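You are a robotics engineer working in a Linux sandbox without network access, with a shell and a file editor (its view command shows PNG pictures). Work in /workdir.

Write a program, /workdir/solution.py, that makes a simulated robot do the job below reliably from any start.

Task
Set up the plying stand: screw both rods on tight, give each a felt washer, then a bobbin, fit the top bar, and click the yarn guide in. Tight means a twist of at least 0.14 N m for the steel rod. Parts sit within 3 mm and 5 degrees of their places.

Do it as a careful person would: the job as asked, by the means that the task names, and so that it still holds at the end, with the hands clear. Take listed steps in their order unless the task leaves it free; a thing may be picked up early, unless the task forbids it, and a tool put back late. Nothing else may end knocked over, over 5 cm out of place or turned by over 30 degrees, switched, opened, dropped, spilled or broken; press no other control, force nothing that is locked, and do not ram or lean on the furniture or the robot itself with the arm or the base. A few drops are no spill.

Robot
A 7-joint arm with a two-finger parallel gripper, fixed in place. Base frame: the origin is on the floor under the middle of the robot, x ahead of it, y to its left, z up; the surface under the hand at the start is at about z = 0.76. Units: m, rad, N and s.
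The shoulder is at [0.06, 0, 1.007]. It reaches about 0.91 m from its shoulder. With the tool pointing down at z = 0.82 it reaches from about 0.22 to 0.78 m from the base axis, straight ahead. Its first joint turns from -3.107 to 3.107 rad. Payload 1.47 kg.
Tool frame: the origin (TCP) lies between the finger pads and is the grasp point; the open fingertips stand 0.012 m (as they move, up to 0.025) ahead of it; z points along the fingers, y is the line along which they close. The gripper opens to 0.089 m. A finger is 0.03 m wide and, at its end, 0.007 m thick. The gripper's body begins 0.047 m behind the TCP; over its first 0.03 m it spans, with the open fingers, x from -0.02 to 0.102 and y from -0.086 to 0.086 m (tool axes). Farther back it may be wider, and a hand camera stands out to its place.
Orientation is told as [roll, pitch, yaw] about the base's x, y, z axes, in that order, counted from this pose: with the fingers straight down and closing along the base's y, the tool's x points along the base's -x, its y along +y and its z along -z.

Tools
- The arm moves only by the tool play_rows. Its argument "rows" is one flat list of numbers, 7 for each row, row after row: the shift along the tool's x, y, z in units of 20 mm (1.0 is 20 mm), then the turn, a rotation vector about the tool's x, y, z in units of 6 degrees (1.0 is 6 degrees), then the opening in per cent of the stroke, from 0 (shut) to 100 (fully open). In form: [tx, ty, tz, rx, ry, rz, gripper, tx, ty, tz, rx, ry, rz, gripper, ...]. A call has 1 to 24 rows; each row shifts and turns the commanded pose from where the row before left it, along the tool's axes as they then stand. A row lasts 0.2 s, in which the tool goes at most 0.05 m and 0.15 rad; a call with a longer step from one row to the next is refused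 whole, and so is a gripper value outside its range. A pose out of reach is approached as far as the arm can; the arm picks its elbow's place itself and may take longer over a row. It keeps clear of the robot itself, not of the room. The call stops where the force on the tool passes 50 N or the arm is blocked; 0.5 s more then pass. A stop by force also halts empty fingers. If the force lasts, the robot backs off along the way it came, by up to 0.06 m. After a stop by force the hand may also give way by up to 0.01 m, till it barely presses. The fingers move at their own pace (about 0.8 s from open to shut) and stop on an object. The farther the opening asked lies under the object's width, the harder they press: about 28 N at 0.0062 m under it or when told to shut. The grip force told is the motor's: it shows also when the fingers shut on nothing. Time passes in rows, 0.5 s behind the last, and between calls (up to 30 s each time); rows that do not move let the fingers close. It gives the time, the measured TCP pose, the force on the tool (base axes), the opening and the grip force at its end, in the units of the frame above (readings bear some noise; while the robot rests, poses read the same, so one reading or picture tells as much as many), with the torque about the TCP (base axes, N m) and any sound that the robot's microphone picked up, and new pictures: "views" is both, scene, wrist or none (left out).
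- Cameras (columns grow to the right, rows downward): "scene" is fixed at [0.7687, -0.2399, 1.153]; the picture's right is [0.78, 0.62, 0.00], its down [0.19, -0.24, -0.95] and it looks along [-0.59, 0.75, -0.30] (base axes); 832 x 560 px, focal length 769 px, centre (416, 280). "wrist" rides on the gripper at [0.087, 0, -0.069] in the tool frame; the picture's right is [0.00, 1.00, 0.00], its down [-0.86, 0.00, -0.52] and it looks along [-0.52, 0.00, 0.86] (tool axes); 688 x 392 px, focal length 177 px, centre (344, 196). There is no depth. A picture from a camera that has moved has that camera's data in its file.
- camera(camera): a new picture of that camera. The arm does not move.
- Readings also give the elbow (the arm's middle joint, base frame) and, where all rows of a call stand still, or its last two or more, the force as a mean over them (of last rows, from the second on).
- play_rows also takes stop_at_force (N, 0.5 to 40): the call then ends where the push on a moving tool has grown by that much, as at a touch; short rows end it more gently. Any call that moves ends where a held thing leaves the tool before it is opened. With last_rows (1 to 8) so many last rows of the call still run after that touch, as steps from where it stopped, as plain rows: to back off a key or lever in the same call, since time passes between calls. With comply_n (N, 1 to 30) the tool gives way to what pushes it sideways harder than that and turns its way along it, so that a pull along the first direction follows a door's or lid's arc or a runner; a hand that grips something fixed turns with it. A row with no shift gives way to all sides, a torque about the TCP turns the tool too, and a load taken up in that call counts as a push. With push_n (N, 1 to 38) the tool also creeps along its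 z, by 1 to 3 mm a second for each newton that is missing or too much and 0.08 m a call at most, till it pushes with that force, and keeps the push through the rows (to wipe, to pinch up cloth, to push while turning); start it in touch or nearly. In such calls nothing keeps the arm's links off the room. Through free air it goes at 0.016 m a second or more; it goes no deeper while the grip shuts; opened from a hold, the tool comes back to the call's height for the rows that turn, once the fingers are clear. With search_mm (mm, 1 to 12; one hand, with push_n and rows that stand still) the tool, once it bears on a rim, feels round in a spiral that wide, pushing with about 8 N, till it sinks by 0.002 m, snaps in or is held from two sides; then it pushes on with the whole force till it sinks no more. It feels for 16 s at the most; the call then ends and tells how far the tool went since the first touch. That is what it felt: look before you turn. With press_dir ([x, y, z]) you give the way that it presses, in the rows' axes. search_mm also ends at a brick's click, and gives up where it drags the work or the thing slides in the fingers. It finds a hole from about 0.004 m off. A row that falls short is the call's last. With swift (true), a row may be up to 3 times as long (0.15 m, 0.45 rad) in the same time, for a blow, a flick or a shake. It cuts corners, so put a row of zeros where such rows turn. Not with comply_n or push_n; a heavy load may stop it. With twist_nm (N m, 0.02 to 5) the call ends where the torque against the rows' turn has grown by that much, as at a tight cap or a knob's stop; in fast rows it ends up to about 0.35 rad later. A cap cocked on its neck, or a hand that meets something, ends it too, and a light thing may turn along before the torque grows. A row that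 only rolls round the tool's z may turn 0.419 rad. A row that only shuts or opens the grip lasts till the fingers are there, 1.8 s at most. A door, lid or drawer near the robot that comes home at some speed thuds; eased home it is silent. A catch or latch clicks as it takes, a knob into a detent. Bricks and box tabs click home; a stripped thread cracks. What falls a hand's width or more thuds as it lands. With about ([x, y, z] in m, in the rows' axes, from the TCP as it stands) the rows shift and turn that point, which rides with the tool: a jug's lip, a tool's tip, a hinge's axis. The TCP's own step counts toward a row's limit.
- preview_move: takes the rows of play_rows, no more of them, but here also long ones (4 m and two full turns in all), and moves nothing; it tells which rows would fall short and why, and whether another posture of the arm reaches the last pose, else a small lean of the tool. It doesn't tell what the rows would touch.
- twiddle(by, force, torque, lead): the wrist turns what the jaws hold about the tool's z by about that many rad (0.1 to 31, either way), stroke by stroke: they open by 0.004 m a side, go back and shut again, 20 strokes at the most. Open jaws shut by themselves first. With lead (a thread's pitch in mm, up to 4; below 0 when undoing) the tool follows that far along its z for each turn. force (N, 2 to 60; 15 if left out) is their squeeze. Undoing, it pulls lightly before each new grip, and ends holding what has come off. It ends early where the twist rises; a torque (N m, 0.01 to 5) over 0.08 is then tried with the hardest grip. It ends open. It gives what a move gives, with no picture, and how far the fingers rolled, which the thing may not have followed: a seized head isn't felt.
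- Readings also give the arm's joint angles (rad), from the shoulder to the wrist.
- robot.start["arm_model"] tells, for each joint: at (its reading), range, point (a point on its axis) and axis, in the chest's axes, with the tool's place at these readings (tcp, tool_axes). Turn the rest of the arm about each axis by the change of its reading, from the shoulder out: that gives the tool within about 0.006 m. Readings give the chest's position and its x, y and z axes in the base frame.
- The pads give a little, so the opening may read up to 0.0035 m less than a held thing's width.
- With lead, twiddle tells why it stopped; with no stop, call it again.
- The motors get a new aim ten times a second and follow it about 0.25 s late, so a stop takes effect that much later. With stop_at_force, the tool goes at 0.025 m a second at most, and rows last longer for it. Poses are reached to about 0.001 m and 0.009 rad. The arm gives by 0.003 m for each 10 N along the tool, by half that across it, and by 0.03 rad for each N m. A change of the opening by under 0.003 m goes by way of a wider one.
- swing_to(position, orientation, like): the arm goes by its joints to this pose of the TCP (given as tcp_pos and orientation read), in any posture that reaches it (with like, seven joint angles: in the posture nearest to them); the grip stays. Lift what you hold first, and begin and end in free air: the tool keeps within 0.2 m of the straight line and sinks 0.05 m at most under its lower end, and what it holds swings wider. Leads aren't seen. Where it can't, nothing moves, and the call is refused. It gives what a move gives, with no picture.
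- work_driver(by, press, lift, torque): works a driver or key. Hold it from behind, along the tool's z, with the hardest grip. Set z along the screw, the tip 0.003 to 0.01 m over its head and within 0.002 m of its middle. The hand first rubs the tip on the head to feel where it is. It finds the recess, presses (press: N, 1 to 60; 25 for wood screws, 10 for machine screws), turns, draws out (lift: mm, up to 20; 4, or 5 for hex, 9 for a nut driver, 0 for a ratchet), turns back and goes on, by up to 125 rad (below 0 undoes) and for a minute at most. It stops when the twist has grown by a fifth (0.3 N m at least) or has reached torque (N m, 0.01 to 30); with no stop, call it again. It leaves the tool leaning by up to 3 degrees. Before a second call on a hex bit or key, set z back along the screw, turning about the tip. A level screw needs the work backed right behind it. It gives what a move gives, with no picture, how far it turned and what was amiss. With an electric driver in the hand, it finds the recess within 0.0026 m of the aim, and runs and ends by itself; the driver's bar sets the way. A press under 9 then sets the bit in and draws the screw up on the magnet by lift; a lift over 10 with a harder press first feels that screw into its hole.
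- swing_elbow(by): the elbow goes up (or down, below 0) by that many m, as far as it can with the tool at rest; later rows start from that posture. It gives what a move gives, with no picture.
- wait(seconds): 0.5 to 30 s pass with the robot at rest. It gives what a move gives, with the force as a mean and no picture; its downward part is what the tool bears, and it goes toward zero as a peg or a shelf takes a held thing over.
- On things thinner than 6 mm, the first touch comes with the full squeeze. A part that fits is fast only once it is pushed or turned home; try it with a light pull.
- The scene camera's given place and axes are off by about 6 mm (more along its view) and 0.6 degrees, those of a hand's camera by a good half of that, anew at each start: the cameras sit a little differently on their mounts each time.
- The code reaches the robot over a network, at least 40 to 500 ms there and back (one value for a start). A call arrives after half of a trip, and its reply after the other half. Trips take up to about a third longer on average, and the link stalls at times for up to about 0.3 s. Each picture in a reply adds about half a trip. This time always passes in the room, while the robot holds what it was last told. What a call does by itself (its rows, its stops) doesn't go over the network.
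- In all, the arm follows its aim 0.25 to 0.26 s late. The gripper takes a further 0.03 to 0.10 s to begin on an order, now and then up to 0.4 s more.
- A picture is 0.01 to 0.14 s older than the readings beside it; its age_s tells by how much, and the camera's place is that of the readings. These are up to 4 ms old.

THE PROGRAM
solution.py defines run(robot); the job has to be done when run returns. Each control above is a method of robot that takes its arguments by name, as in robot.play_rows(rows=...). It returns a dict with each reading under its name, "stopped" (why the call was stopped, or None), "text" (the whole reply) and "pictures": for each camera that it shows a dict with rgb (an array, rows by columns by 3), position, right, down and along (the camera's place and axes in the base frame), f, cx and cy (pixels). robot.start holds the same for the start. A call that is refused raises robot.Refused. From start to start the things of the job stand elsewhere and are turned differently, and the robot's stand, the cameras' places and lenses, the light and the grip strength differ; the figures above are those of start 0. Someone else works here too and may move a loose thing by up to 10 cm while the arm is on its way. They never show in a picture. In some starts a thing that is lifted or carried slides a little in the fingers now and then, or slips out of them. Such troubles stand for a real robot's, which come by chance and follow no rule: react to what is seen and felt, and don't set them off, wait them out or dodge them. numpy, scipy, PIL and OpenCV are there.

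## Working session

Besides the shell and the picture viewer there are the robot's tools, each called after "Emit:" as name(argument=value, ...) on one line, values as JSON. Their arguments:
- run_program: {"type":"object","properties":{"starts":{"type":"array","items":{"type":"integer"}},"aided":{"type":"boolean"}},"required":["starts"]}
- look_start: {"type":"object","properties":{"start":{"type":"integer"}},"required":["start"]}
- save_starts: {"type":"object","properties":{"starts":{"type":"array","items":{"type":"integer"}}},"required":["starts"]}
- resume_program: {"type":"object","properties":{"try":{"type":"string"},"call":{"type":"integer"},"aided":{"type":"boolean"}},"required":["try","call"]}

Start 0 reads:
time: 0.0
tcp_pos: [0.1748, 0.3803, 1.0253]
orientation: [0.0, 0.0, 0.0]
ft_force: [0.4, -0.2, -0.7]
ft_torque: [-0.01, -0.02, 0.01]
finger_gap: 0.089
gripper_force: 0.0
joint angles: [1.292, -0.274, -0.012, 2.155, -0.003, 1.26, -1.862]
elbow: [0.0528, -0.0279, 1.3023]
chest position: [-0.0, -0.0, 1.0071]
chest axes: [[1.0, 0.0004, 0.0], [-0.0004, 1.0, 0.0], [0.0, 0.0, 1.0]]
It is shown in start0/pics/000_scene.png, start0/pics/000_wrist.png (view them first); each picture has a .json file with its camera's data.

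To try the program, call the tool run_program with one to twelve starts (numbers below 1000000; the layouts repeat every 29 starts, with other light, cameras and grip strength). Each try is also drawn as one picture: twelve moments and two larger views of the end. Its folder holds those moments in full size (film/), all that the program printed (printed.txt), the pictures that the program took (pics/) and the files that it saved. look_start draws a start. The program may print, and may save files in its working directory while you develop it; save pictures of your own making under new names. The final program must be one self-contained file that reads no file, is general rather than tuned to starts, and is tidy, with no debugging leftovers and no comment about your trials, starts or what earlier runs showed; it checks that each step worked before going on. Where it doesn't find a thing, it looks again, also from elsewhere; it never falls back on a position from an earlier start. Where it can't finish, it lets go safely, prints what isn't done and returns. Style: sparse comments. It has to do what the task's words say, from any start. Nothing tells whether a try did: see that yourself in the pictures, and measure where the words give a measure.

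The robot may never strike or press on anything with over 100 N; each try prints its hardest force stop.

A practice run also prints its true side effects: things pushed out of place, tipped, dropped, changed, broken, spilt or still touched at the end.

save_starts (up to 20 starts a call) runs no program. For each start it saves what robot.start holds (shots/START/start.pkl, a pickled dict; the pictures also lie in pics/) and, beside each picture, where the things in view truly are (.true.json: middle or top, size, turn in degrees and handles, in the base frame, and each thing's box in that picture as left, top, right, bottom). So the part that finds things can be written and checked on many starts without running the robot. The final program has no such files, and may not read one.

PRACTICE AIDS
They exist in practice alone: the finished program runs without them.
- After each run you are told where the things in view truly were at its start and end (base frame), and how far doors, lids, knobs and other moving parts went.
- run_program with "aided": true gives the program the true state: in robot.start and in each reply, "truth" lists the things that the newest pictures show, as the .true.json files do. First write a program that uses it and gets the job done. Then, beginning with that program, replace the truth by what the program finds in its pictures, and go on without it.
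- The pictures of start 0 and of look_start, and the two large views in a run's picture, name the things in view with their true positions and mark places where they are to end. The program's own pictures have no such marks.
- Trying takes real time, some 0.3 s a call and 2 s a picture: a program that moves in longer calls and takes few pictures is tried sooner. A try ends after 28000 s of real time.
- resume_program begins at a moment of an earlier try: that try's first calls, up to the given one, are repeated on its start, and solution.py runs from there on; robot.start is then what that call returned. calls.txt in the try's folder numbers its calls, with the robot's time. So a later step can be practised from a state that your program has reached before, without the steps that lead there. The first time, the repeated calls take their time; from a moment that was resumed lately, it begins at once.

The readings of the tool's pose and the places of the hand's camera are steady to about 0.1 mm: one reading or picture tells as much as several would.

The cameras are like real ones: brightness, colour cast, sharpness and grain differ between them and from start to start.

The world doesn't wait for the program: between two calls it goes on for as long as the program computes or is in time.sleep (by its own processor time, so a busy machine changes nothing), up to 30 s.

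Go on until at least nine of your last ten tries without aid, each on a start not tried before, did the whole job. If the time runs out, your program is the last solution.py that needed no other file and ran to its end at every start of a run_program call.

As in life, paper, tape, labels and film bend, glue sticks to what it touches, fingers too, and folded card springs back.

```bash
cd /workdir; ls -laR . | head -50; cat start0/pics/*.json; nproc; python3 -V
```

```text
.:
total 16
drwxr-xr-x  4 agent agent 4096 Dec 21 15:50 .
drwxr-xr-x 22 root  root  4096 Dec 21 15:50 ..
drwxr-xr-x  2 agent agent 4096 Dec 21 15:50 pics
drwxr-xr-x  3 agent agent 4096 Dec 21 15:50 start0

./pics:
total 8
drwxr-xr-x 2 agent agent 4096 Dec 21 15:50 .
drwxr-xr-x 4 agent agent 4096 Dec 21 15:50 ..

./start0:
total 12
drwxr-xr-x 3 agent agent 4096 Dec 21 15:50 .
drwxr-xr-x 4 agent agent 4096 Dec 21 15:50 ..
drwxr-xr-x 2 agent agent 4096 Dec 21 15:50 pics

./start0/pics:
total 1028
drwxr-xr-x 2 agent agent   4096 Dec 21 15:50 .
drwxr-xr-x 3 agent agent   4096 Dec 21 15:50 ..
-rw-r--r-- 1 agent agent    197 Jan  1  1970 000_scene.json
-rw-r--r-- 1 agent agent 621401 Jan  1  1970 000_scene.png
-rw-r--r-- 1 agent agent    194 Jan  1  1970 000_wrist.json
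-rw-r--r-- 1 agent agent 413389 Jan  1  1970 000_wrist.png
{"position": [0.7687, -0.2399, 1.153], "right": [0.7837, 0.6212, 0.0], "down": [0.1869, -0.2358, -0.9537], "along": [-0.5924, 0.7473, -0.3009], "f": 769.3, "cx": 416.0, "cy": 280.0, "age_s": 0.124}{"position": [0.0879, 0.3796, 1.0946], "right": [0.0008, 1.0, 0.0016], "down": [0.8557, -0.0015, 0.5175], "along": [0.5175, 0.001, -0.8557], "f": 177.2, "cx": 344.0, "cy": 196.0, "age_s": 0.124}2
Python 3.13.15
```

View /workdir/start0/pics/000_scene.png

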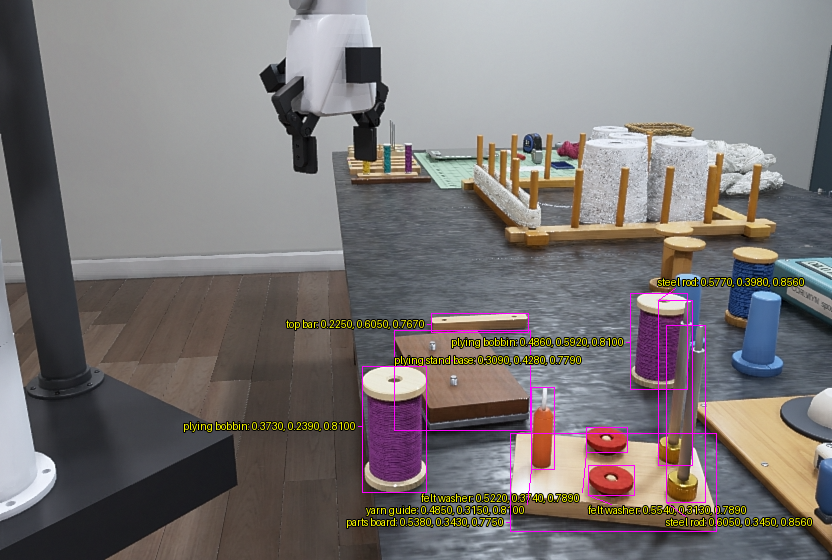

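View /workdir/start0/pics/000_wrist.png

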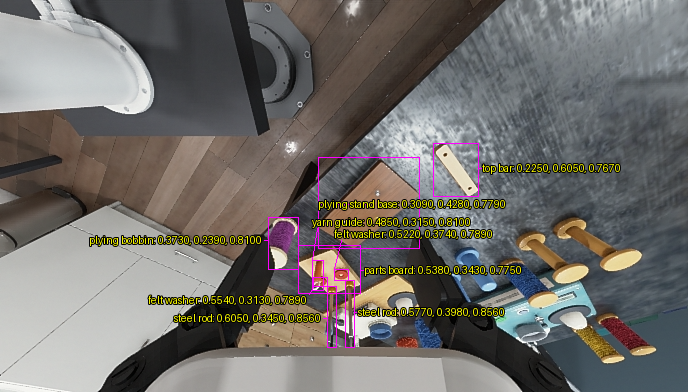

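Emit:
save_starts(starts=[0,1,2,3,4,5,6,7,8,9,10,11,12,13,14,15,16,17,18,19])

```text
shots/0: start.pkl, pics/000_scene.true.json, pics/000_wrist.true.json
shots/1: start.pkl, pics/000_scene.true.json, pics/000_wrist.true.json
shots/2: start.pkl, pics/000_scene.true.json, pics/000_wrist.true.json
shots/3: start.pkl, pics/000_scene.true.json, pics/000_wrist.true.json
shots/4: start.pkl, pics/000_scene.true.json, pics/000_wrist.true.json
shots/5: start.pkl, pics/000_scene.true.json, pics/000_wrist.true.json
shots/6: start.pkl, pics/000_scene.true.json, pics/000_wrist.true.json
shots/7: start.pkl, pics/000_scene.true.json, pics/000_wrist.true.json
shots/8: start.pkl, pics/000_scene.true.json, pics/000_wrist.true.json
shots/9: start.pkl, pics/000_scene.true.json, pics/000_wrist.true.json
shots/10: start.pkl, pics/000_scene.true.json, pics/000_wrist.true.json
shots/11: start.pkl, pics/000_scene.true.json, pics/000_wrist.true.json
shots/12: start.pkl, pics/000_scene.true.json, pics/000_wrist.true.json
shots/13: start.pkl, pics/000_scene.true.json, pics/000_wrist.true.json
shots/14: start.pkl, pics/000_scene.true.json, pics/000_wrist.true.json
shots/15: start.pkl, pics/000_scene.true.json, pics/000_wrist.true.json
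shots/16: start.pkl, pics/000_scene.true.json, pics/000_wrist.true.json
shots/17: start.pkl, pics/000_scene.true.json, pics/000_wrist.true.json
shots/18: start.pkl, pics/000_scene.true.json, pics/000_wrist.true.json
shots/19: start.pkl, pics/000_scene.true.json, pics/000_wrist.true.json
```

Emit:
look_start(start=1)

```text
time: 0.0
tcp_pos: [0.443, 0.1336, 1.036]
orientation: [0.0, 0.0, 0.0]
ft_force: [-0.7, -0.1, 0.5]
ft_torque: [0.01, 0.01, -0.03]
finger_gap: 0.0889
gripper_force: 0.0
joint angles: [1.613, -0.571, -1.014, 2.075, -0.483, 1.414, -2.382]
elbow: [0.1079, -0.1336, 1.2697]
chest position: [-0.0, 0.0002, 1.007]
chest axes: [[1.0, 0.0, 0.0], [0.0, 1.0, 0.0], [0.0, 0.0, 1.0]]
pictures: runs/002_start1/pics/000_scene.png, runs/002_start1/pics/000_wrist.png
```

```bash
cd /workdir; cat shots/0/pics/000_scene.true.json; echo; cat shots/0/pics/000_wrist.true.json; python3 -c "
import pickle
d=pickle.load(open('shots/0/start.pkl','rb'))
for k,v in d.items():
    if k!='pictures': print(k,v)
for k,v in d['pictures'].items(): print(k,{a:b for a,b in v.items() if a!='rgb'})
"; ls shots/0/pics; pip list 2>/dev/null
```

```text
{"time_s": 0.0, "things": [{"name": "plying stand base", "centre": [0.309, 0.428, 0.779], "size": [0.2, 0.11, 0.038], "yaw": 140.0, "tilt": 0, "foot_top_z": [0.76, 0.798], "box": [394, 330, 530, 430]}, {"name": "felt washer", "centre": [0.522, 0.374, 0.789], "size": [0.038, 0.038, 0.006], "yaw": -62.0, "tilt": 0, "foot_top_z": [0.786, 0.792], "box": [586, 427, 627, 452]}, {"name": "plying bobbin", "centre": [0.373, 0.239, 0.81], "size": [0.058, 0.058, 0.1], "yaw": -178.0, "tilt": 0, "foot_top_z": [0.76, 0.86], "box": [362, 366, 426, 492]}, {"name": "felt washer", "centre": [0.554, 0.313, 0.789], "size": [0.038, 0.038, 0.006], "yaw": -62.0, "tilt":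 0, "foot_top_z": [0.786, 0.792], "box": [588, 465, 634, 495]}, {"name": "plying bobbin", "centre": [0.486, 0.592, 0.81], "size": [0.058, 0.058, 0.1], "yaw": -112.0, "tilt": 0, "foot_top_z": [0.76, 0.86], "box": [630, 293, 687, 389]}, {"name": "top bar", "centre": [0.225, 0.605, 0.767], "size": [0.136, 0.022, 0.014], "yaw": -135.0, "tilt": 0, "foot_top_z": [0.76, 0.774], "box": [431, 313, 528, 332]}, {"name": "steel rod", "centre": [0.577, 0.398, 0.856], "size": [0.025, 0.025, 0.156], "yaw": -62.0, "tilt": 0, "foot_top_z": [0.778, 0.934], "box": [658, 300, 692, 465]}, {"name": "steel rod", "centre": [0.605, 0.345, 0.856], "size": [0.025, 0.025, 0.156], "yaw": -62.0, "tilt": 0, "foot_top_z": [0.778, 0.934], "box": [666, 325, 705, 502]}, {"name": "yarn guide", "centre": [0.485, 0.315, 0.81], "size": [0.021, 0.018, 0.092], "yaw": -62.0, "tilt": 0, "foot_top_z": [0.764, 0.856], "box": [531, 387, 554, 469]}, {"name": "parts board", "centre": [0.538, 0.343, 0.775], "size": [0.11, 0.17, 0.031], "yaw": -62.0, "tilt": 0, "foot_top_z": [0.76, 0.791], "box": [510, 433, 716, 531]}]}
{"time_s": 0.0, "things": [{"name": "plying stand base", "centre": [0.309, 0.428, 0.779], "size": [0.2, 0.11, 0.038], "yaw": 140.0, "tilt": 0, "foot_top_z": [0.76, 0.798], "box": [318, 157, 419, 248]}, {"name": "felt washer", "centre": [0.522, 0.374, 0.789], "size": [0.038, 0.038, 0.006], "yaw": -62.0, "tilt": 0, "foot_top_z": [0.786, 0.792], "box": [334, 269, 348, 280]}, {"name": "plying bobbin", "centre": [0.373, 0.239, 0.81], "size": [0.058, 0.058, 0.1], "yaw": -178.0, "tilt": 0, "foot_top_z": [0.76, 0.86], "box": [268, 217, 298, 269]}, {"name": "felt washer", "centre": [0.554, 0.313, 0.789], "size": [0.038, 0.038, 0.006], "yaw": -62.0, "tilt": 0, "foot_top_z": [0.786, 0.792], "box": [313, 277, 327, 286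]}, {"name": "plying bobbin", "centre": [0.486, 0.592, 0.81], "size": [0.058, 0.058, 0.1], "yaw": -112.0, "tilt": 0, "foot_top_z": [0.76, 0.86]}, {"name": "top bar", "centre": [0.225, 0.605, 0.767], "size": [0.136, 0.022, 0.014], "yaw": -135.0, "tilt": 0, "foot_top_z": [0.76, 0.774], "box": [433, 143, 478, 196]}, {"name": "steel rod", "centre": [0.577, 0.398, 0.856], "size": [0.025, 0.025, 0.156], "yaw": -62.0, "tilt": 0, "foot_top_z": [0.778, 0.934], "box": [345, 280, 354, 347]}, {"name": "steel rod", "centre": [0.605, 0.345, 0.856], "size": [0.025, 0.025, 0.156], "yaw": -62.0, "tilt": 0, "foot_top_z": [0.778, 0.934], "box": [327, 286, 336, 347]}, {"name": "yarn guide", "centre": [0.485, 0.315, 0.81], "size": [0.021, 0.018, 0.092], "yaw": -62.0, "tilt": 0, "foot_top_z": [0.764, 0.856], "box": [312, 260, 323, 290]}, {"name": "parts board", "centre": [0.538, 0.343, 0.775], "size": [0.11, 0.17, 0.031], "yaw": -62.0, "tilt": 0, "foot_top_z": [0.76, 0.791], "box": [298, 245, 360, 293]}]}stopped None
text time: 0.0
tcp_pos: [0.1748, 0.3803, 1.0253]
orientation: [0.0, 0.0, 0.0]
ft_force: [0.4, -0.2, -0.7]
ft_torque: [-0.01, -0.02, 0.01]
finger_gap: 0.089
gripper_force: 0.0
joint angles: [1.292, -0.274, -0.012, 2.155, -0.003, 1.26, -1.862]
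elbow: [0.0528, -0.0279, 1.3023]
chest position: [-0.0, -0.0, 1.0071]
chest axes: [[1.0, 0.0004, 0.0], [-0.0004, 1.0, 0.0], [0.0, 0.0, 1.0]]
time 0.0
tcp_pos [0.1748, 0.3803, 1.0253]
orientation [0.0, 0.0, 0.0]
ft_force [0.4, -0.2, -0.7]
ft_torque [-0.01, -0.02, 0.01]
finger_gap 0.089
gripper_force 0.0
joint angles [1.292, -0.274, -0.012, 2.155, -0.003, 1.26, -1.862]
elbow [0.0528, -0.0279, 1.3023]
chest position [-0.0, -0.0, 1.0071]
chest axes [[1.0, 0.0004, 0.0], [-0.0004, 1.0, 0.0], [0.0, 0.0, 1.0]]
arm_model {'at': [1.29137, -0.27367, -0.01257, 2.15601, -0.00367, 1.25943, -1.86174], 'range': [[-3.05433, 3.05433], [-2.02458, 2.05949], [-3.05433, 3.05433], [-0.05236, 3.15905], [-3.05433, 3.05433], [-1.65806, 3.10669], [-3.05433, 3.05433]], 'point': [[0.06, 0.0, 0.0], [0.06, 0.0, 0.0], [0.0381, -0.0761, 0.2821], [0.0527, -0.0277, 0.2963], [0.1532, 0.3073, 0.2651], [0.1532, 0.3073, 0.2651], [0.175, 0.3801, 0.1681]], 'axis': [[0.0, 0.0, 1.0], [-0.9612, 0.2759, 0.0], [-0.0746, -0.2599, 0.9628], [-0.9578, 0.2876, 0.0034], [0.2727, 0.912, -0.3064], [-0.9581, 0.2865, 0.0], [0.0, 0.0, -1.0]], 'slides': [False, False, False, False, False, False, False], 'tcp': [0.175, 0.3801, 0.0183], 'tool_axes': [[-1.0, -0.0004, 0.0], [-0.0004, 1.0, 0.0], [0.0, 0.0, -1.0]]}
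scene {'position': array([ 0.7687, -0.2399,  1.153 ]), 'right': array([0.7837, 0.6212, 0.    ]), 'down': array([ 0.1869, -0.2358, -0.9537]), 'along': array([-0.5924,  0.7473, -0.3009]), 'f': 769.3, 'cx': 416.0, 'cy': 280.0, 'age_s': 0.124}
wrist {'position': array([0.0879, 0.3796, 1.0946]), 'right': array([8.0e-04, 1.0e+00, 1.6e-03]), 'down': array([ 0.8557, -0.0015,  0.5175]), 'along': array([ 0.5175,  0.001 , -0.8557]), 'f': 177.2, 'cx': 344.0, 'cy': 196.0, 'age_s': 0.124}
000_scene.json
000_scene.png
000_scene.true.json
000_wrist.json
000_wrist.png
000_wrist.true.json
```

View /workdir/runs/002_start1/pics/000_scene.png

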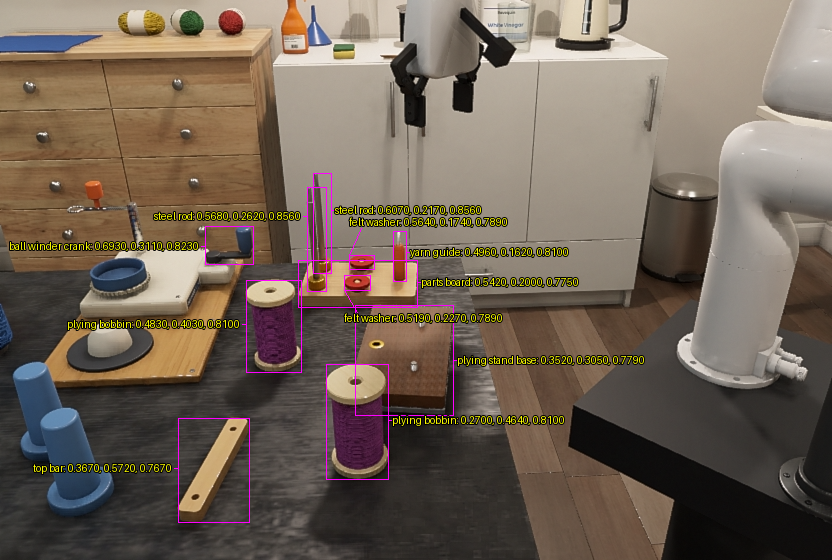

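View /workdir/runs/002_start1/pics/000_wrist.png

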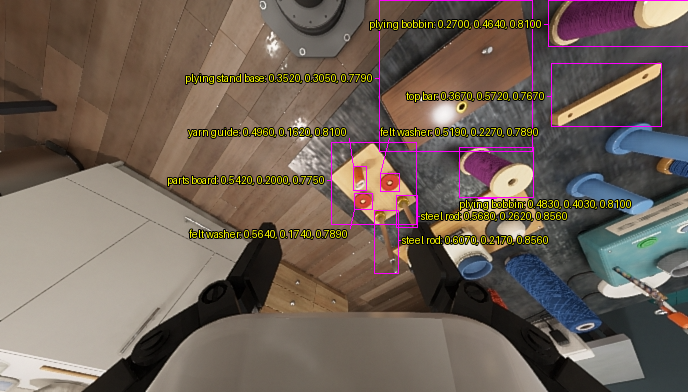

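Emit:
save_starts(starts=[20,21,22,23,24,25,26,27,28])

```text
shots/20: start.pkl, pics/000_scene.true.json, pics/000_wrist.true.json
shots/21: start.pkl, pics/000_scene.true.json, pics/000_wrist.true.json
shots/22: start.pkl, pics/000_scene.true.json, pics/000_wrist.true.json
shots/23: start.pkl, pics/000_scene.true.json, pics/000_wrist.true.json
shots/24: start.pkl, pics/000_scene.true.json, pics/000_wrist.true.json
shots/25: start.pkl, pics/000_scene.true.json, pics/000_wrist.true.json
shots/26: start.pkl, pics/000_scene.true.json, pics/000_wrist.true.json
shots/27: start.pkl, pics/000_scene.true.json, pics/000_wrist.true.json
shots/28: start.pkl, pics/000_scene.true.json, pics/000_wrist.true.json
```

```bash
cd /workdir; cat > summ.py <<'E'
import json,pickle,numpy as np
for s in range(29):
    T={}
    th=[]
    for c in ('scene','wrist'):
        for t in json.load(open(f'shots/{s}/pics/000_{c}.true.json'))['things']:
            k=(t['name'],tuple(t['centre']))
            if k not in T: T[k]=t; t['cams']=''
            if 'box' in t: T[k]['cams']+=c[0]
    d=pickle.load(open(f'shots/{s}/start.pkl','rb'))
    print('==',s,d['tcp_pos'],d['orientation'],'cam',d['pictures']['scene']['position'],d['pictures']['scene']['f'],d['pictures']['wrist']['f'],d['chest position'])
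    for k in sorted(T):
        t=T[k]; print('   ',t['name'],t['centre'],t['size'],t['yaw'],t['cams'], {a:b for a,b in t.items() if a not in('name','centre','size','yaw','tilt','foot_top_z','box','cams')} or '')
E
python3 summ.py > summ.txt; head -150 summ.txt
```

```text
== 0 [0.1748, 0.3803, 1.0253] [0.0, 0.0, 0.0] cam [ 0.7687 -0.2399  1.153 ] 769.3 177.2 [-0.0, -0.0, 1.0071]
    felt washer [0.522, 0.374, 0.789] [0.038, 0.038, 0.006] -62.0 sw 
    felt washer [0.554, 0.313, 0.789] [0.038, 0.038, 0.006] -62.0 sw 
    parts board [0.538, 0.343, 0.775] [0.11, 0.17, 0.031] -62.0 sw 
    plying bobbin [0.373, 0.239, 0.81] [0.058, 0.058, 0.1] -178.0 sw 
    plying bobbin [0.486, 0.592, 0.81] [0.058, 0.058, 0.1] -112.0 s 
    plying stand base [0.309, 0.428, 0.779] [0.2, 0.11, 0.038] 140.0 sw 
    steel rod [0.577, 0.398, 0.856] [0.025, 0.025, 0.156] -62.0 sw 
    steel rod [0.605, 0.345, 0.856] [0.025, 0.025, 0.156] -62.0 sw 
    top bar [0.225, 0.605, 0.767] [0.136, 0.022, 0.014] -135.0 sw 
    yarn guide [0.485, 0.315, 0.81] [0.021, 0.018, 0.092] -62.0 sw 
== 1 [0.443, 0.1336, 1.036] [0.0, 0.0, 0.0] cam [-0.157   0.838   1.2566] 696.0 177.2 [-0.0, 0.0002, 1.007]Traceback (most recent call last):
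  File "/workdir/summ.py", line 13, in <module>
    t=T[k]; print('   ',t['name'],t['centre'],t['size'],t['yaw'],t['cams'], {a:b for a,b in t.items() if a not in('name','centre','size','yaw','tilt','foot_top_z','box','cams')} or '')
                                              ~^^^^^^^^
KeyError: 'size'
```

```bash
cd /workdir; mkdir -p v; cat > mont.py <<'E'
import pickle,numpy as np,cv2
for g in range(3):
    ims=[]
    for s in range(g*12,min(29,g*12+12)):
        d=pickle.load(open(f'shots/{s}/start.pkl','rb'))
        im=cv2.resize(d['pictures']['scene']['rgb'][:,:,::-1],(624,420),interpolation=cv2.INTER_AREA)
        cv2.putText(im,str(s),(5,25),0,0.9,(0,255,255),2); ims.append(im)
    while len(ims)%3: ims.append(ims[0]*0)
    cv2.imwrite(f'v/m{g}.jpg',np.vstack([np.hstack(ims[i:i+3]) for i in range(0,len(ims),3)]))
E
python3 mont.py; python3 -c "import scipy,cv2,numpy;print(scipy.__version__,cv2.__version__,numpy.__version__)"; python3 -c "import torch"; python3 -c "import sklearn"; python3 -c "import matplotlib"; which gcc; free -g
```

```text
1.16.1 4.12.0 2.3.5
               total        used        free      shared  buff/cache   available
Mem:               3           0           3           0           0           3
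Swap:              0           0           0Traceback (most recent call last):
  File "<string>", line 1, in <module>
    import torch
ModuleNotFoundError: No module named 'torch'
Traceback (most recent call last):
  File "<string>", line 1, in <module>
    import sklearn
ModuleNotFoundError: No module named 'sklearn'
Traceback (most recent call last):
  File "<string>", line 1, in <module>
    import matplotlib
ModuleNotFoundError: No module named 'matplotlib'
which: no gcc in (/usr/local/sbin:/usr/local/bin:/usr/sbin:/usr/bin:/sbin:/bin)
```

View /workdir/v/m0.jpg

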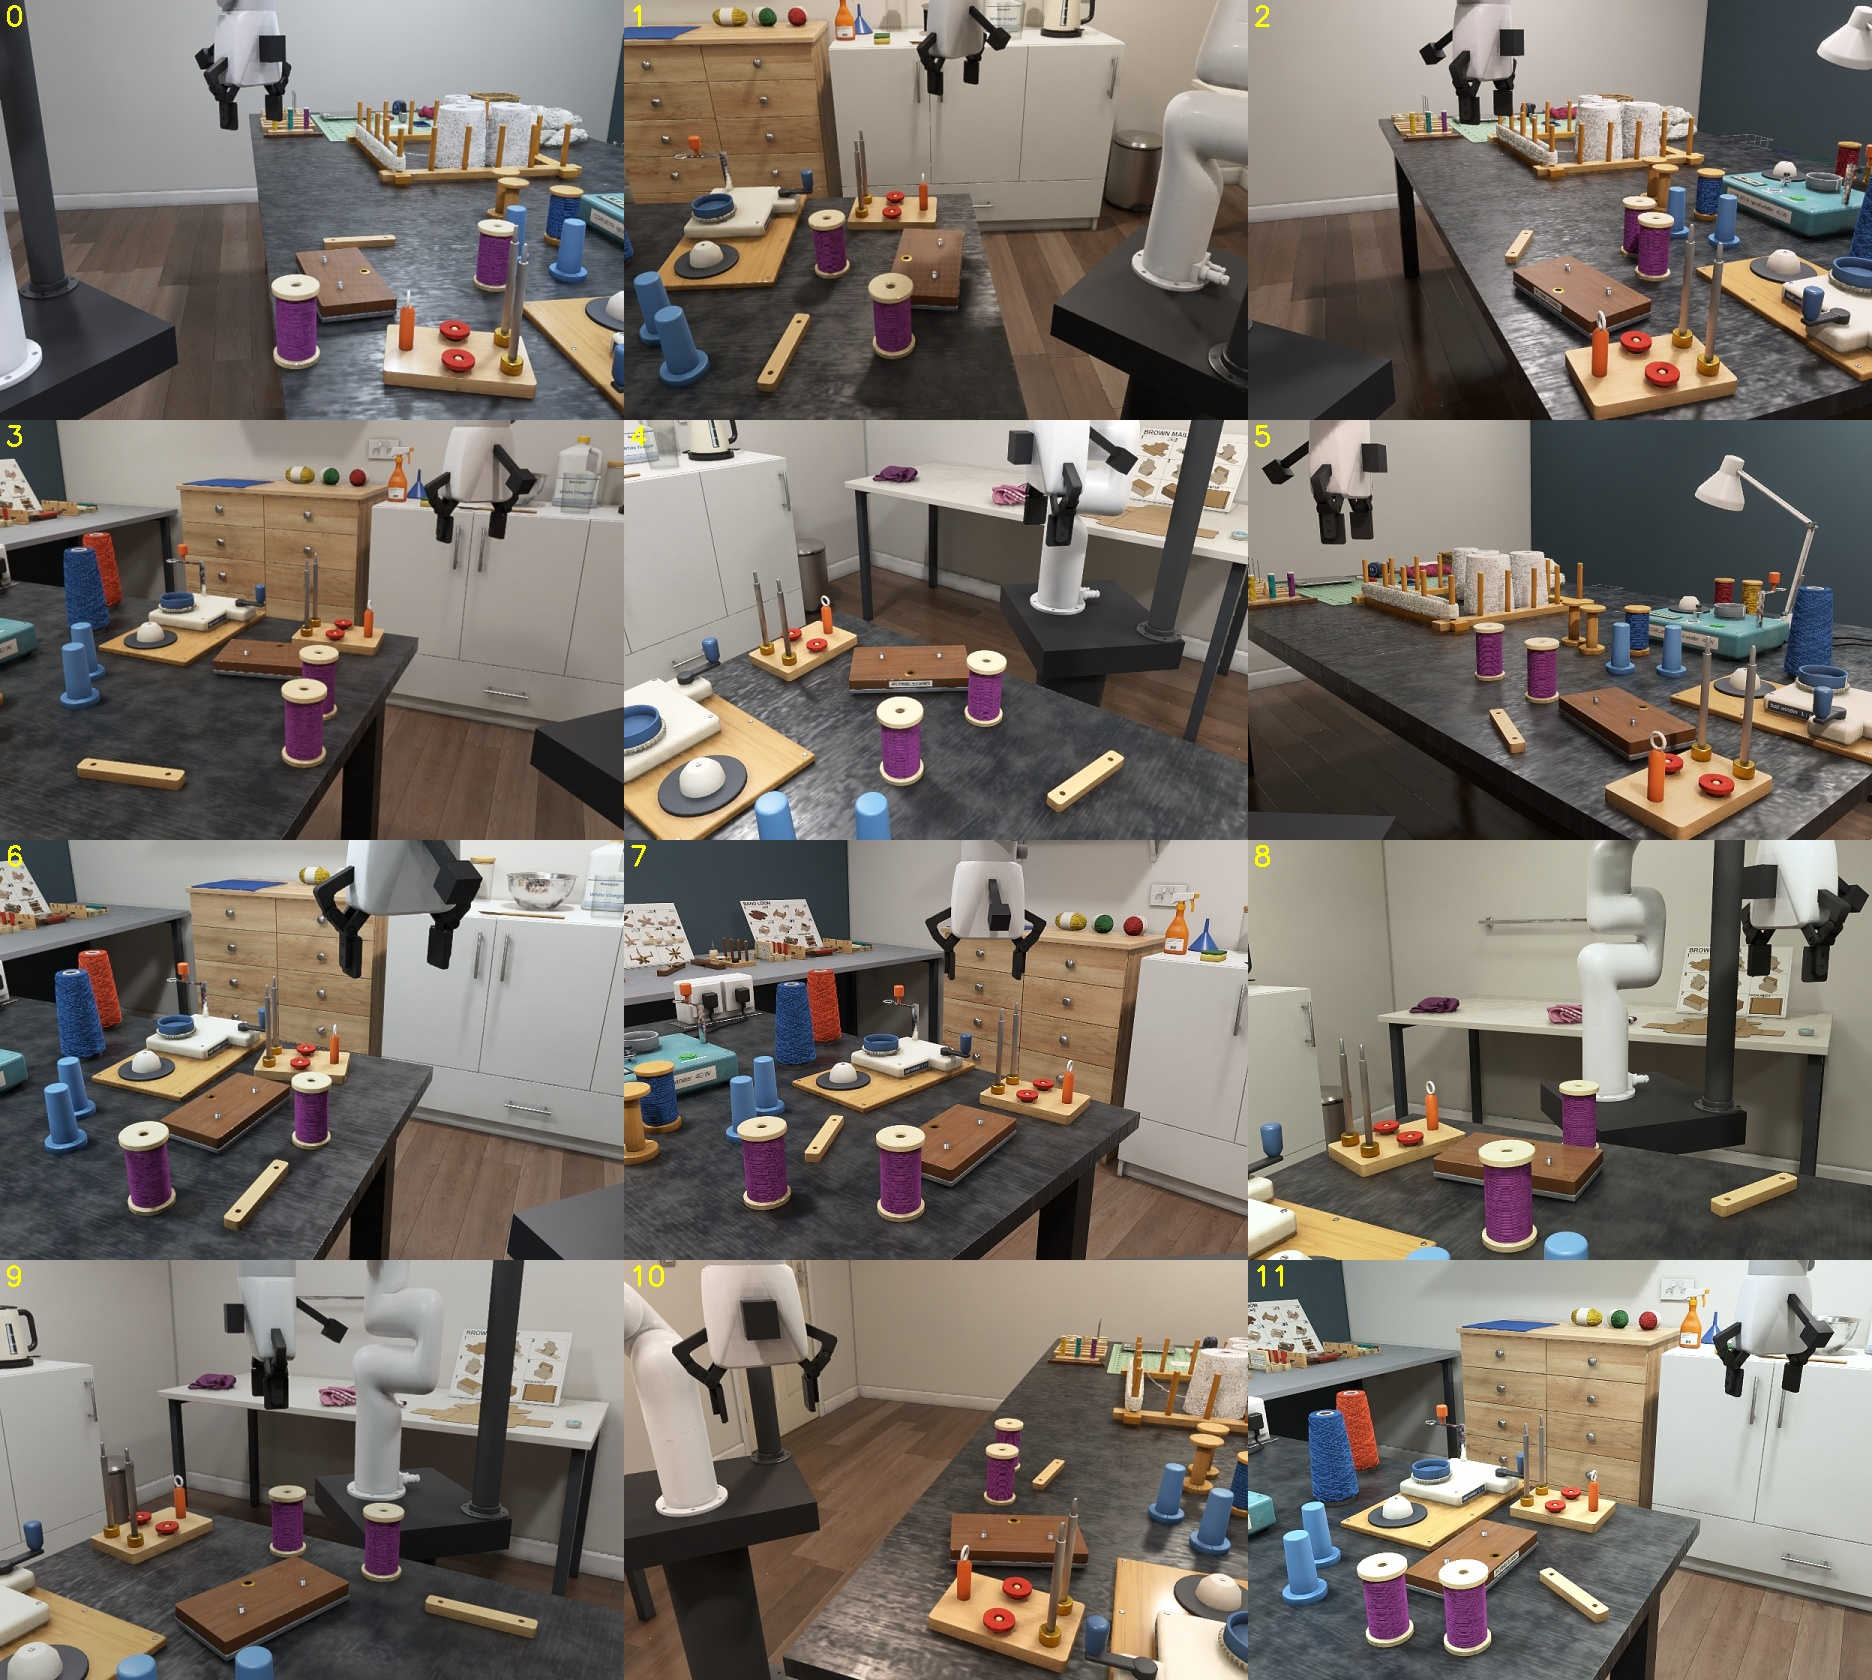

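```bash
cd /workdir; sed -i "s/t\['size'\],t\['yaw'\]/t.get('size'),t.get('yaw')/" summ.py; python3 summ.py > summ.txt; grep -v -E "washer|steel rod|yarn guide" summ.txt | cut -c1-200; grep -E "washer|steel rod|yarn guide" summ.txt | awk '{print $1,$2,$6,$7,$8}' | sort | uniq -c
```

```text
== 0 [0.1748, 0.3803, 1.0253] [0.0, 0.0, 0.0] cam [ 0.7687 -0.2399  1.153 ] 769.3 177.2 [-0.0, -0.0, 1.0071]
    parts board [0.538, 0.343, 0.775] [0.11, 0.17, 0.031] -62.0 sw 
    plying bobbin [0.373, 0.239, 0.81] [0.058, 0.058, 0.1] -178.0 sw 
    plying bobbin [0.486, 0.592, 0.81] [0.058, 0.058, 0.1] -112.0 s 
    plying stand base [0.309, 0.428, 0.779] [0.2, 0.11, 0.038] 140.0 sw 
    top bar [0.225, 0.605, 0.767] [0.136, 0.022, 0.014] -135.0 sw 
== 1 [0.443, 0.1336, 1.036] [0.0, 0.0, 0.0] cam [-0.157   0.838   1.2566] 696.0 177.2 [-0.0, 0.0002, 1.007]
    ball winder crank [0.693, 0.311, 0.823] None None s {'handles': [[0.682, 0.301, 0.838]], 'moves': 'turns', 'axis': [0.0, 0.0, -1.0], 'pivot': [0.718, 0.336, 0.802], 'now': 0.0, 'shut_open': [0.0, 
    parts board [0.542, 0.2, 0.775] [0.11, 0.17, 0.031] -50.0 sw 
    plying bobbin [0.27, 0.464, 0.81] [0.058, 0.058, 0.1] -12.0 sw 
    plying bobbin [0.483, 0.403, 0.81] [0.058, 0.058, 0.1] -9.0 sw 
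    plying stand base [0.352, 0.305, 0.779] [0.2, 0.11, 0.038] 126.0 sw 
    top bar [0.367, 0.572, 0.767] [0.136, 0.022, 0.014] 125.0 sw 
== 2 [0.175, 0.4534, 1.0299] [0.0, 0.0, 0.0] cam [ 0.6007 -0.2616  1.1445] 738.6 177.2 [-0.0001, -0.0001, 1.007]
    parts board [0.479, 0.284, 0.775] [0.11, 0.17, 0.031] -50.0 sw 
    plying bobbin [0.361, 0.656, 0.81] [0.058, 0.058, 0.1] 22.0 sw 
    plying bobbin [0.412, 0.574, 0.81] [0.058, 0.058, 0.1] 135.0 sw 
    plying stand base [0.335, 0.431, 0.779] [0.2, 0.11, 0.038] -32.0 sw 
    top bar [0.159, 0.582, 0.767] [0.136, 0.022, 0.014] 103.0 sw 
== 3 [0.286, 0.2773, 1.026] [0.0, 0.0, 0.0] cam [-0.418   0.828   1.1671] 757.7 177.2 [0.0001, 0.0, 1.0071]
    parts board [0.568, 0.359, 0.775] [0.11, 0.17, 0.031] -39.0 sw 
    plying bobbin [0.194, 0.586, 0.81] [0.058, 0.058, 0.1] -77.0 sw 
    plying bobbin [0.301, 0.52, 0.81] [0.058, 0.058, 0.1] 160.0 sw 
    plying stand base [0.489, 0.523, 0.779] [0.2, 0.11, 0.038] 58.0 sw 
    top bar [0.226, 0.804, 0.767] [0.136, 0.022, 0.014] 56.0 sw 
== 4 [0.2592, 0.4133, 1.0536] [0.0, 0.0, 0.0] cam [0.5015 1.0729 1.2549] 693.4 177.2 [-0.0001, -0.0001, 1.0071]
    ball winder core [0.509, 0.679, 0.807] [0.058, 0.058, 0.095] -45.0 sw 
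    plying bobbin [0.334, 0.429, 0.81] [0.058, 0.058, 0.1] 137.0 sw 
    plying bobbin [0.469, 0.534, 0.81] [0.058, 0.058, 0.1] -127.0 sw 
    plying stand base [0.435, 0.301, 0.779] [0.2, 0.11, 0.038] 175.0 sw 
    top bar [0.233, 0.589, 0.767] [0.136, 0.022, 0.014] -149.0 sw 
== 5 [0.039, 0.4353, 1.0452] [0.0, 0.0, 0.0] cam [ 0.3795 -0.3548  1.0876] 769.3 177.2 [0.0001, -0.0, 1.0069]
    plying bobbin [0.187, 0.69, 0.81] [0.058, 0.058, 0.1] 6.0 sw 
    plying bobbin [0.297, 0.574, 0.81] [0.058, 0.058, 0.1] -78.0 sw 
    plying stand base [0.427, 0.444, 0.779] [0.2, 0.11, 0.038] 121.0 sw 
    top bar [0.259, 0.416, 0.767] [0.136, 0.022, 0.014] 112.0 sw 
== 6 [0.1871, 0.3932, 1.0812] [0.0, 0.0, 0.0] cam [-0.313   0.6677  1.2149] 761.2 177.2 [-0.0001, 0.0001, 1.007]
    plying bobbin [0.325, 0.646, 0.81] [0.058, 0.058, 0.1] 95.0 sw 
    plying bobbin [0.394, 0.405, 0.81] [0.058, 0.058, 0.1] -134.0 sw 
    plying stand base [0.504, 0.504, 0.779] [0.2, 0.11, 0.038] 130.0 sw 
    top bar [0.286, 0.518, 0.767] [0.136, 0.022, 0.014] 135.0 sw 
== 7 [0.454, 0.2812, 1.023] [0.0, 0.0, 0.0] cam [-0.3786  0.4286  1.1609] 769.3 177.2 [0.0001, -0.0, 1.0069]
    ball winder chuck [0.783, 0.433, 0.811] None None sw {'moves': 'turns', 'axis': [0.0, 0.0, 1.0], 'pivot': [0.783, 0.433, 0.814], 'now': 0.0, 'shut_open': [0.0, 360.0]}
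    ball winder core [0.474, 0.644, 0.807] [0.058, 0.058, 0.095] -45.0 sw 
    ball winder core [0.573, 0.63, 0.807] [0.058, 0.058, 0.095] -45.0 sw 
    ball winder crank [0.728, 0.276, 0.823] None None sw {'handles': [[0.718, 0.265, 0.838]], 'moves': 'turns', 'axis': [0.0, 0.0, -1.0], 'pivot': [0.753, 0.301, 0.802], 'now': 0.0, 'shut_open': [0.0,
    parts board [0.578, 0.158, 0.775] [0.11, 0.17, 0.031] -39.0 sw 
    plying bobbin [0.252, 0.409, 0.81] [0.058, 0.058, 0.1] 14.0 sw 
    plying bobbin [0.289, 0.577, 0.81] [0.058, 0.058, 0.1] -7.0 sw 
    plying stand base [0.405, 0.324, 0.779] [0.2, 0.11, 0.038] 142.0 sw 
    top bar [0.447, 0.519, 0.767] [0.136, 0.022, 0.014] 168.0 sw 
== 8 [0.0448, 0.5053, 1.031] [0.0, 0.0, 0.0] cam [0.5316 1.0771 1.0818] 769.3 177.2 [0.0, 0.0, 1.007]
    plying bobbin [0.243, 0.326, 0.81] [0.058, 0.058, 0.1] 36.0 sw 
    plying bobbin [0.402, 0.533, 0.81] [0.058, 0.058, 0.1] -26.0 sw 
    plying stand base [0.349, 0.378, 0.779] [0.2, 0.11, 0.038] -42.0 sw 
    top bar [0.102, 0.548, 0.767] [0.136, 0.022, 0.014] -166.0 sw 
== 9 [0.3558, 0.3387, 1.0244] [0.0, 0.0, 0.0] cam [0.4888 1.1012 1.1567] 769.3 177.2 [-0.0001, 0.0, 1.007]
    ball winder core [0.438, 0.679, 0.807] [0.058, 0.058, 0.095] -45.0 sw 
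    ball winder core [0.537, 0.665, 0.807] [0.058, 0.058, 0.095] -45.0 sw 
    ball winder crank [0.693, 0.311, 0.823] None None sw {'handles': [[0.682, 0.301, 0.838]], 'moves': 'turns', 'axis': [0.0, 0.0, -1.0], 'pivot': [0.718, 0.336, 0.802], 'now': 0.0, 'shut_open': [0.0,
    parts board [0.526, 0.178, 0.775] [0.11, 0.17, 0.031] -51.0 sw 
    plying bobbin [0.204, 0.393, 0.81] [0.058, 0.058, 0.1] 92.0 sw 
    plying bobbin [0.319, 0.281, 0.81] [0.058, 0.058, 0.1] 7.0 sw 
    plying stand base [0.389, 0.458, 0.779] [0.2, 0.11, 0.038] 28.0 sw 
    top bar [0.131, 0.545, 0.767] [0.136, 0.022, 0.014] -42.0 sw 
== 10 [0.4523, 0.119, 1.0261] [0.0, 0.0, 0.0] cam [1.0371 0.0525 1.1945] 679.4 177.2 [-0.0, 0.0002, 1.0071]
    parts board [0.624, 0.353, 0.775] [0.11, 0.17, 0.031] -51.0 sw 
    plying bobbin [0.211, 0.611, 0.81] [0.058, 0.058, 0.1] 163.0 s 
    plying bobbin [0.33, 0.521, 0.81] [0.058, 0.058, 0.1] 42.0 sw 
    plying stand base [0.484, 0.455, 0.779] [0.2, 0.11, 0.038] -118.0 sw 
    top bar [0.289, 0.663, 0.767] [0.136, 0.022, 0.014] 124.0 s 
== 11 [0.4589, 0.06, 1.0372] [0.0, 0.0, 0.0] cam [-0.2312  0.5841  1.2071] 769.3 177.2 [0.0001, -0.0, 1.0071]
    parts board [0.702, 0.282, 0.775] [0.11, 0.17, 0.031] -43.0 sw 
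    plying bobbin [0.37, 0.514, 0.81] [0.058, 0.058, 0.1] 127.0 sw 
    plying bobbin [0.416, 0.605, 0.81] [0.058, 0.058, 0.1] 105.0 sw 
    plying stand base [0.55, 0.472, 0.779] [0.2, 0.11, 0.038] -44.0 sw 
    top bar [0.425, 0.359, 0.767] [0.136, 0.022, 0.014] -162.0 sw 
== 12 [0.2755, 0.4268, 1.0989] [0.0, 0.0, 0.0] cam [1.0971 0.1784 1.2171] 696.4 177.2 [0.0001, 0.0001, 1.0068]
    plying bobbin [0.283, 0.636, 0.81] [0.058, 0.058, 0.1] 72.0 sw 
    plying bobbin [0.364, 0.523, 0.81] [0.058, 0.058, 0.1] -37.0 sw 
    plying stand base [0.489, 0.41, 0.779] [0.2, 0.11, 0.038] 39.0 sw 
    top bar [0.199, 0.557, 0.767] [0.136, 0.022, 0.014] 165.0 sw 
== 13 [0.1673, 0.3348, 1.1038] [0.0, 0.0, 0.0] cam [-0.3095  0.8272  1.1534] 769.3 177.2 [-0.0001, -0.0001, 1.0069]
    plying bobbin [0.22, 0.628, 0.81] [0.058, 0.058, 0.1] 46.0 sw 
    plying bobbin [0.356, 0.548, 0.81] [0.058, 0.058, 0.1] 126.0 sw 
    plying stand base [0.486, 0.448, 0.779] [0.2, 0.11, 0.038] 42.0 sw 
    top bar [0.513, 0.667, 0.767] [0.136, 0.022, 0.014] -132.0 sw 
== 14 [0.3716, -0.0369, 1.0994] [0.0, 0.0, 0.0] cam [-0.4364  0.4645  1.1015] 742.4 177.2 [-0.0001, -0.0001, 1.0071]
    parts board [0.561, 0.192, 0.775] [0.11, 0.17, 0.031] -28.0 sw 
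    plying bobbin [0.295, 0.356, 0.81] [0.058, 0.058, 0.1] -39.0 sw 
    plying bobbin [0.331, 0.509, 0.81] [0.058, 0.058, 0.1] -25.0 sw 
    plying stand base [0.431, 0.299, 0.779] [0.2, 0.11, 0.038] 52.0 sw 
    top bar [0.182, 0.447, 0.767] [0.136, 0.022, 0.014] 172.0 sw 
== 15 [0.4578, 0.0667, 1.0235] [0.0, 0.0, 0.0] cam [-0.1947  0.9422  1.1773] 769.3 177.2 [-0.0001, -0.0001, 1.0071]
    parts board [0.574, 0.273, 0.775] [0.11, 0.17, 0.031] -63.0 sw 
    plying bobbin [0.244, 0.659, 0.81] [0.058, 0.058, 0.1] 44.0 s 
    plying bobbin [0.314, 0.565, 0.81] [0.058, 0.058, 0.1] 14.0 sw 
    plying stand base [0.492, 0.474, 0.779] [0.2, 0.11, 0.038] -47.0 sw 
    top bar [0.391, 0.66, 0.767] [0.136, 0.022, 0.014] 157.0 sw 
== 16 [0.3778, 0.0012, 1.0798] [0.0, 0.0, 0.0] cam [1.1927 0.2954 1.0749] 750.4 177.2 [0.0001, -0.0, 1.0071]
    plying bobbin [0.192, 0.576, 0.81] [0.058, 0.058, 0.1] -131.0 sw 
    plying bobbin [0.375, 0.526, 0.81] [0.058, 0.058, 0.1] 148.0 sw 
    plying stand base [0.498, 0.377, 0.779] [0.2, 0.11, 0.038] -108.0 sw 
    top bar [0.282, 0.358, 0.767] [0.136, 0.022, 0.014] -44.0 sw 
== 17 [0.3865, 0.0215, 1.1086] [0.0, 0.0, 0.0] cam [-0.188   0.8239  1.1754] 769.3 177.2 [-0.0002, -0.0, 1.007]
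    plying bobbin [0.266, 0.457, 0.81] [0.058, 0.058, 0.1] -69.0 sw 
    plying bobbin [0.616, 0.323, 0.81] [0.058, 0.058, 0.1] 141.0 sw 
    plying stand base [0.425, 0.34, 0.779] [0.2, 0.11, 0.038] 31.0 sw 
    top bar [0.543, 0.511, 0.767] [0.136, 0.022, 0.014] -51.0 sw 
== 18 [0.3523, 0.1093, 1.0596] [0.0, 0.0, 0.0] cam [-0.3266  0.9359  1.2428] 673.7 177.2 [-0.0, -0.0002, 1.007]
    parts board [0.547, 0.356, 0.775] [0.11, 0.17, 0.031] -43.0 sw 
    plying bobbin [0.274, 0.556, 0.81] [0.058, 0.058, 0.1] 30.0 sw 
    plying bobbin [0.379, 0.695, 0.81] [0.058, 0.058, 0.1] -170.0 sw 
    plying stand base [0.435, 0.502, 0.779] [0.2, 0.11, 0.038] -102.0 sw 
    top bar [0.18, 0.73, 0.767] [0.136, 0.022, 0.014] -106.0 s 
== 19 [0.1534, 0.4346, 1.0444] [0.0, 0.0, 0.0] cam [1.1103 0.3442 1.2651] 769.0 177.2 [-0.0001, -0.0001, 1.0071]
    plying bobbin [0.254, 0.42, 0.81] [0.058, 0.058, 0.1] 81.0 sw 
    plying bobbin [0.359, 0.318, 0.81] [0.058, 0.058, 0.1] -3.0 sw 
    plying stand base [0.454, 0.496, 0.779] [0.2, 0.11, 0.038] 105.0 sw 
    top bar [0.313, 0.642, 0.767] [0.136, 0.022, 0.014] -39.0 sw 
== 20 [0.4168, 0.1338, 1.0165] [0.0, 0.0, 0.0] cam [1.0756 0.1245 1.1625] 690.7 177.2 [0.0001, -0.0, 1.007]
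    ball winder crank [0.728, 0.347, 0.823] None None s {'handles': [[0.718, 0.336, 0.838]], 'moves': 'turns', 'axis': [0.0, 0.0, -1.0], 'pivot': [0.753, 0.372, 0.802], 'now': 0.0, 'shut_open': [0.0, 
    parts board [0.565, 0.206, 0.775] [0.11, 0.17, 0.031] -40.0 sw 
    plying bobbin [0.283, 0.37, 0.81] [0.058, 0.058, 0.1] 51.0 sw 
    plying bobbin [0.303, 0.609, 0.81] [0.058, 0.058, 0.1] -100.0 sw 
    plying stand base [0.448, 0.438, 0.779] [0.2, 0.11, 0.038] -68.0 sw 
    top bar [0.24, 0.489, 0.767] [0.136, 0.022, 0.014] 83.0 sw 
== 21 [0.4096, 0.0965, 1.0638] [0.0, 0.0, 0.0] cam [1.2075 0.1832 1.2459] 699.3 177.2 [0.0001, -0.0001, 1.007]
    parts board [0.718, 0.233, 0.775] [0.11, 0.17, 0.031] -47.0 sw 
    plying bobbin [0.405, 0.41, 0.81] [0.058, 0.058, 0.1] -166.0 sw 
    plying bobbin [0.48, 0.494, 0.81] [0.058, 0.058, 0.1] -74.0 sw 
    plying stand base [0.613, 0.384, 0.779] [0.2, 0.11, 0.038] -123.0 sw 
    top bar [0.26, 0.569, 0.767] [0.136, 0.022, 0.014] -47.0 sw 
== 22 [0.3914, 0.0182, 1.0686] [0.0, 0.0, 0.0] cam [1.0406 0.1382 1.0982] 756.5 177.2 [-0.0001, 0.0001, 1.0069]
    parts board [0.483, 0.279, 0.775] [0.11, 0.17, 0.031] -61.0 sw 
    plying bobbin [0.264, 0.329, 0.81] [0.058, 0.058, 0.1] -22.0 sw 
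    plying bobbin [0.335, 0.559, 0.81] [0.058, 0.058, 0.1] 149.0 sw 
    plying stand base [0.409, 0.435, 0.779] [0.2, 0.11, 0.038] -136.0 sw 
    top bar [0.155, 0.608, 0.767] [0.136, 0.022, 0.014] 98.0 s 
== 23 [0.1782, 0.38, 1.0746] [0.0, 0.0, 0.0] cam [ 0.7489 -0.674   1.4156] 769.3 177.2 [0.0, 0.0, 1.007]
    plying bobbin [0.287, 0.538, 0.81] [0.058, 0.058, 0.1] 135.0 sw 
    plying bobbin [0.376, 0.515, 0.81] [0.058, 0.058, 0.1] -40.0 sw 
    plying stand base [0.473, 0.34, 0.779] [0.2, 0.11, 0.038] 78.0 sw 
    top bar [0.188, 0.501, 0.767] [0.136, 0.022, 0.014] -70.0 sw 
== 24 [0.3861, 0.1642, 1.0352] [0.0, 0.0, 0.0] cam [ 0.8397 -0.3075  1.0689] 757.2 177.2 [-0.0, -0.0, 1.0069]
    parts board [0.607, 0.212, 0.775] [0.11, 0.17, 0.031] -65.0 sw 
    plying bobbin [0.399, 0.544, 0.81] [0.058, 0.058, 0.1] -116.0 sw 
    plying bobbin [0.506, 0.492, 0.81] [0.058, 0.058, 0.1] -95.0 sw 
    plying stand base [0.413, 0.333, 0.779] [0.2, 0.11, 0.038] -175.0 sw 
    top bar [0.198, 0.605, 0.767] [0.136, 0.022, 0.014] -50.0 sw 
== 25 [0.4144, 0.0321, 1.0436] [0.0, 0.0, 0.0] cam [-0.4181  0.8257  1.1026] 769.3 177.2 [0.0, -0.0001, 1.0072]
    parts board [0.566, 0.322, 0.775] [0.11, 0.17, 0.031] -44.0 sw 
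    plying bobbin [0.327, 0.525, 0.81] [0.058, 0.058, 0.1] -54.0 sw 
    plying bobbin [0.502, 0.577, 0.81] [0.058, 0.058, 0.1] 145.0 sw 
    plying stand base [0.444, 0.401, 0.779] [0.2, 0.11, 0.038] 38.0 sw 
    top bar [0.206, 0.749, 0.767] [0.136, 0.022, 0.014] -127.0 s 
== 26 [0.4151, 0.2049, 1.019] [0.0, 0.0, 0.0] cam [0.5153 1.1569 1.1427] 746.8 177.2 [0.0, 0.0001, 1.0068]
    ball winder crank [0.764, 0.382, 0.823] None None sw {'handles': [[0.753, 0.371, 0.838]], 'moves': 'turns', 'axis': [0.0, 0.0, -1.0], 'pivot': [0.788, 0.407, 0.802], 'now': 0.0, 'shut_open': [0.0,
    parts board [0.537, 0.267, 0.775] [0.11, 0.17, 0.031] -39.0 sw 
    plying bobbin [0.384, 0.548, 0.81] [0.058, 0.058, 0.1] -34.0 sw 
    plying bobbin [0.41, 0.398, 0.81] [0.058, 0.058, 0.1] 88.0 sw 
    plying stand base [0.563, 0.486, 0.779] [0.2, 0.11, 0.038] 132.0 sw 
    top bar [0.222, 0.616, 0.767] [0.136, 0.022, 0.014] -134.0 sw 
== 27 [0.385, 0.0727, 1.1203] [0.0, 0.0, 0.0] cam [1.0831 0.0765 1.2515] 681.8 177.2 [0.0001, 0.0, 1.0069]
    plying bobbin [0.262, 0.612, 0.81] [0.058, 0.058, 0.1] -59.0 sw 
    plying bobbin [0.568, 0.42, 0.81] [0.058, 0.058, 0.1] -173.0 sw 
    plying stand base [0.456, 0.519, 0.779] [0.2, 0.11, 0.038] 25.0 sw 
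    top bar [0.231, 0.537, 0.767] [0.136, 0.022, 0.014] -49.0 sw 
== 28 [0.0165, 0.3612, 1.0154] [0.0, 0.0, 0.002] cam [-0.2021  0.9749  1.2329] 655.8 177.2 [0.0, -0.0001, 1.0069]
    plying bobbin [0.263, 0.59, 0.81] [0.058, 0.058, 0.1] -79.0 sw 
    plying bobbin [0.398, 0.61, 0.81] [0.058, 0.058, 0.1] -15.0 s 
    plying stand base [0.425, 0.417, 0.779] [0.2, 0.11, 0.038] -126.0 sw 
    top bar [0.136, 0.631, 0.767] [0.136, 0.022, 0.014] 30.0 sw 
     58 felt washer [0.038, 0.038, 0.006]
     58 steel rod [0.025, 0.025, 0.156]
     29 yarn guide [0.021, 0.018, 0.092]
```

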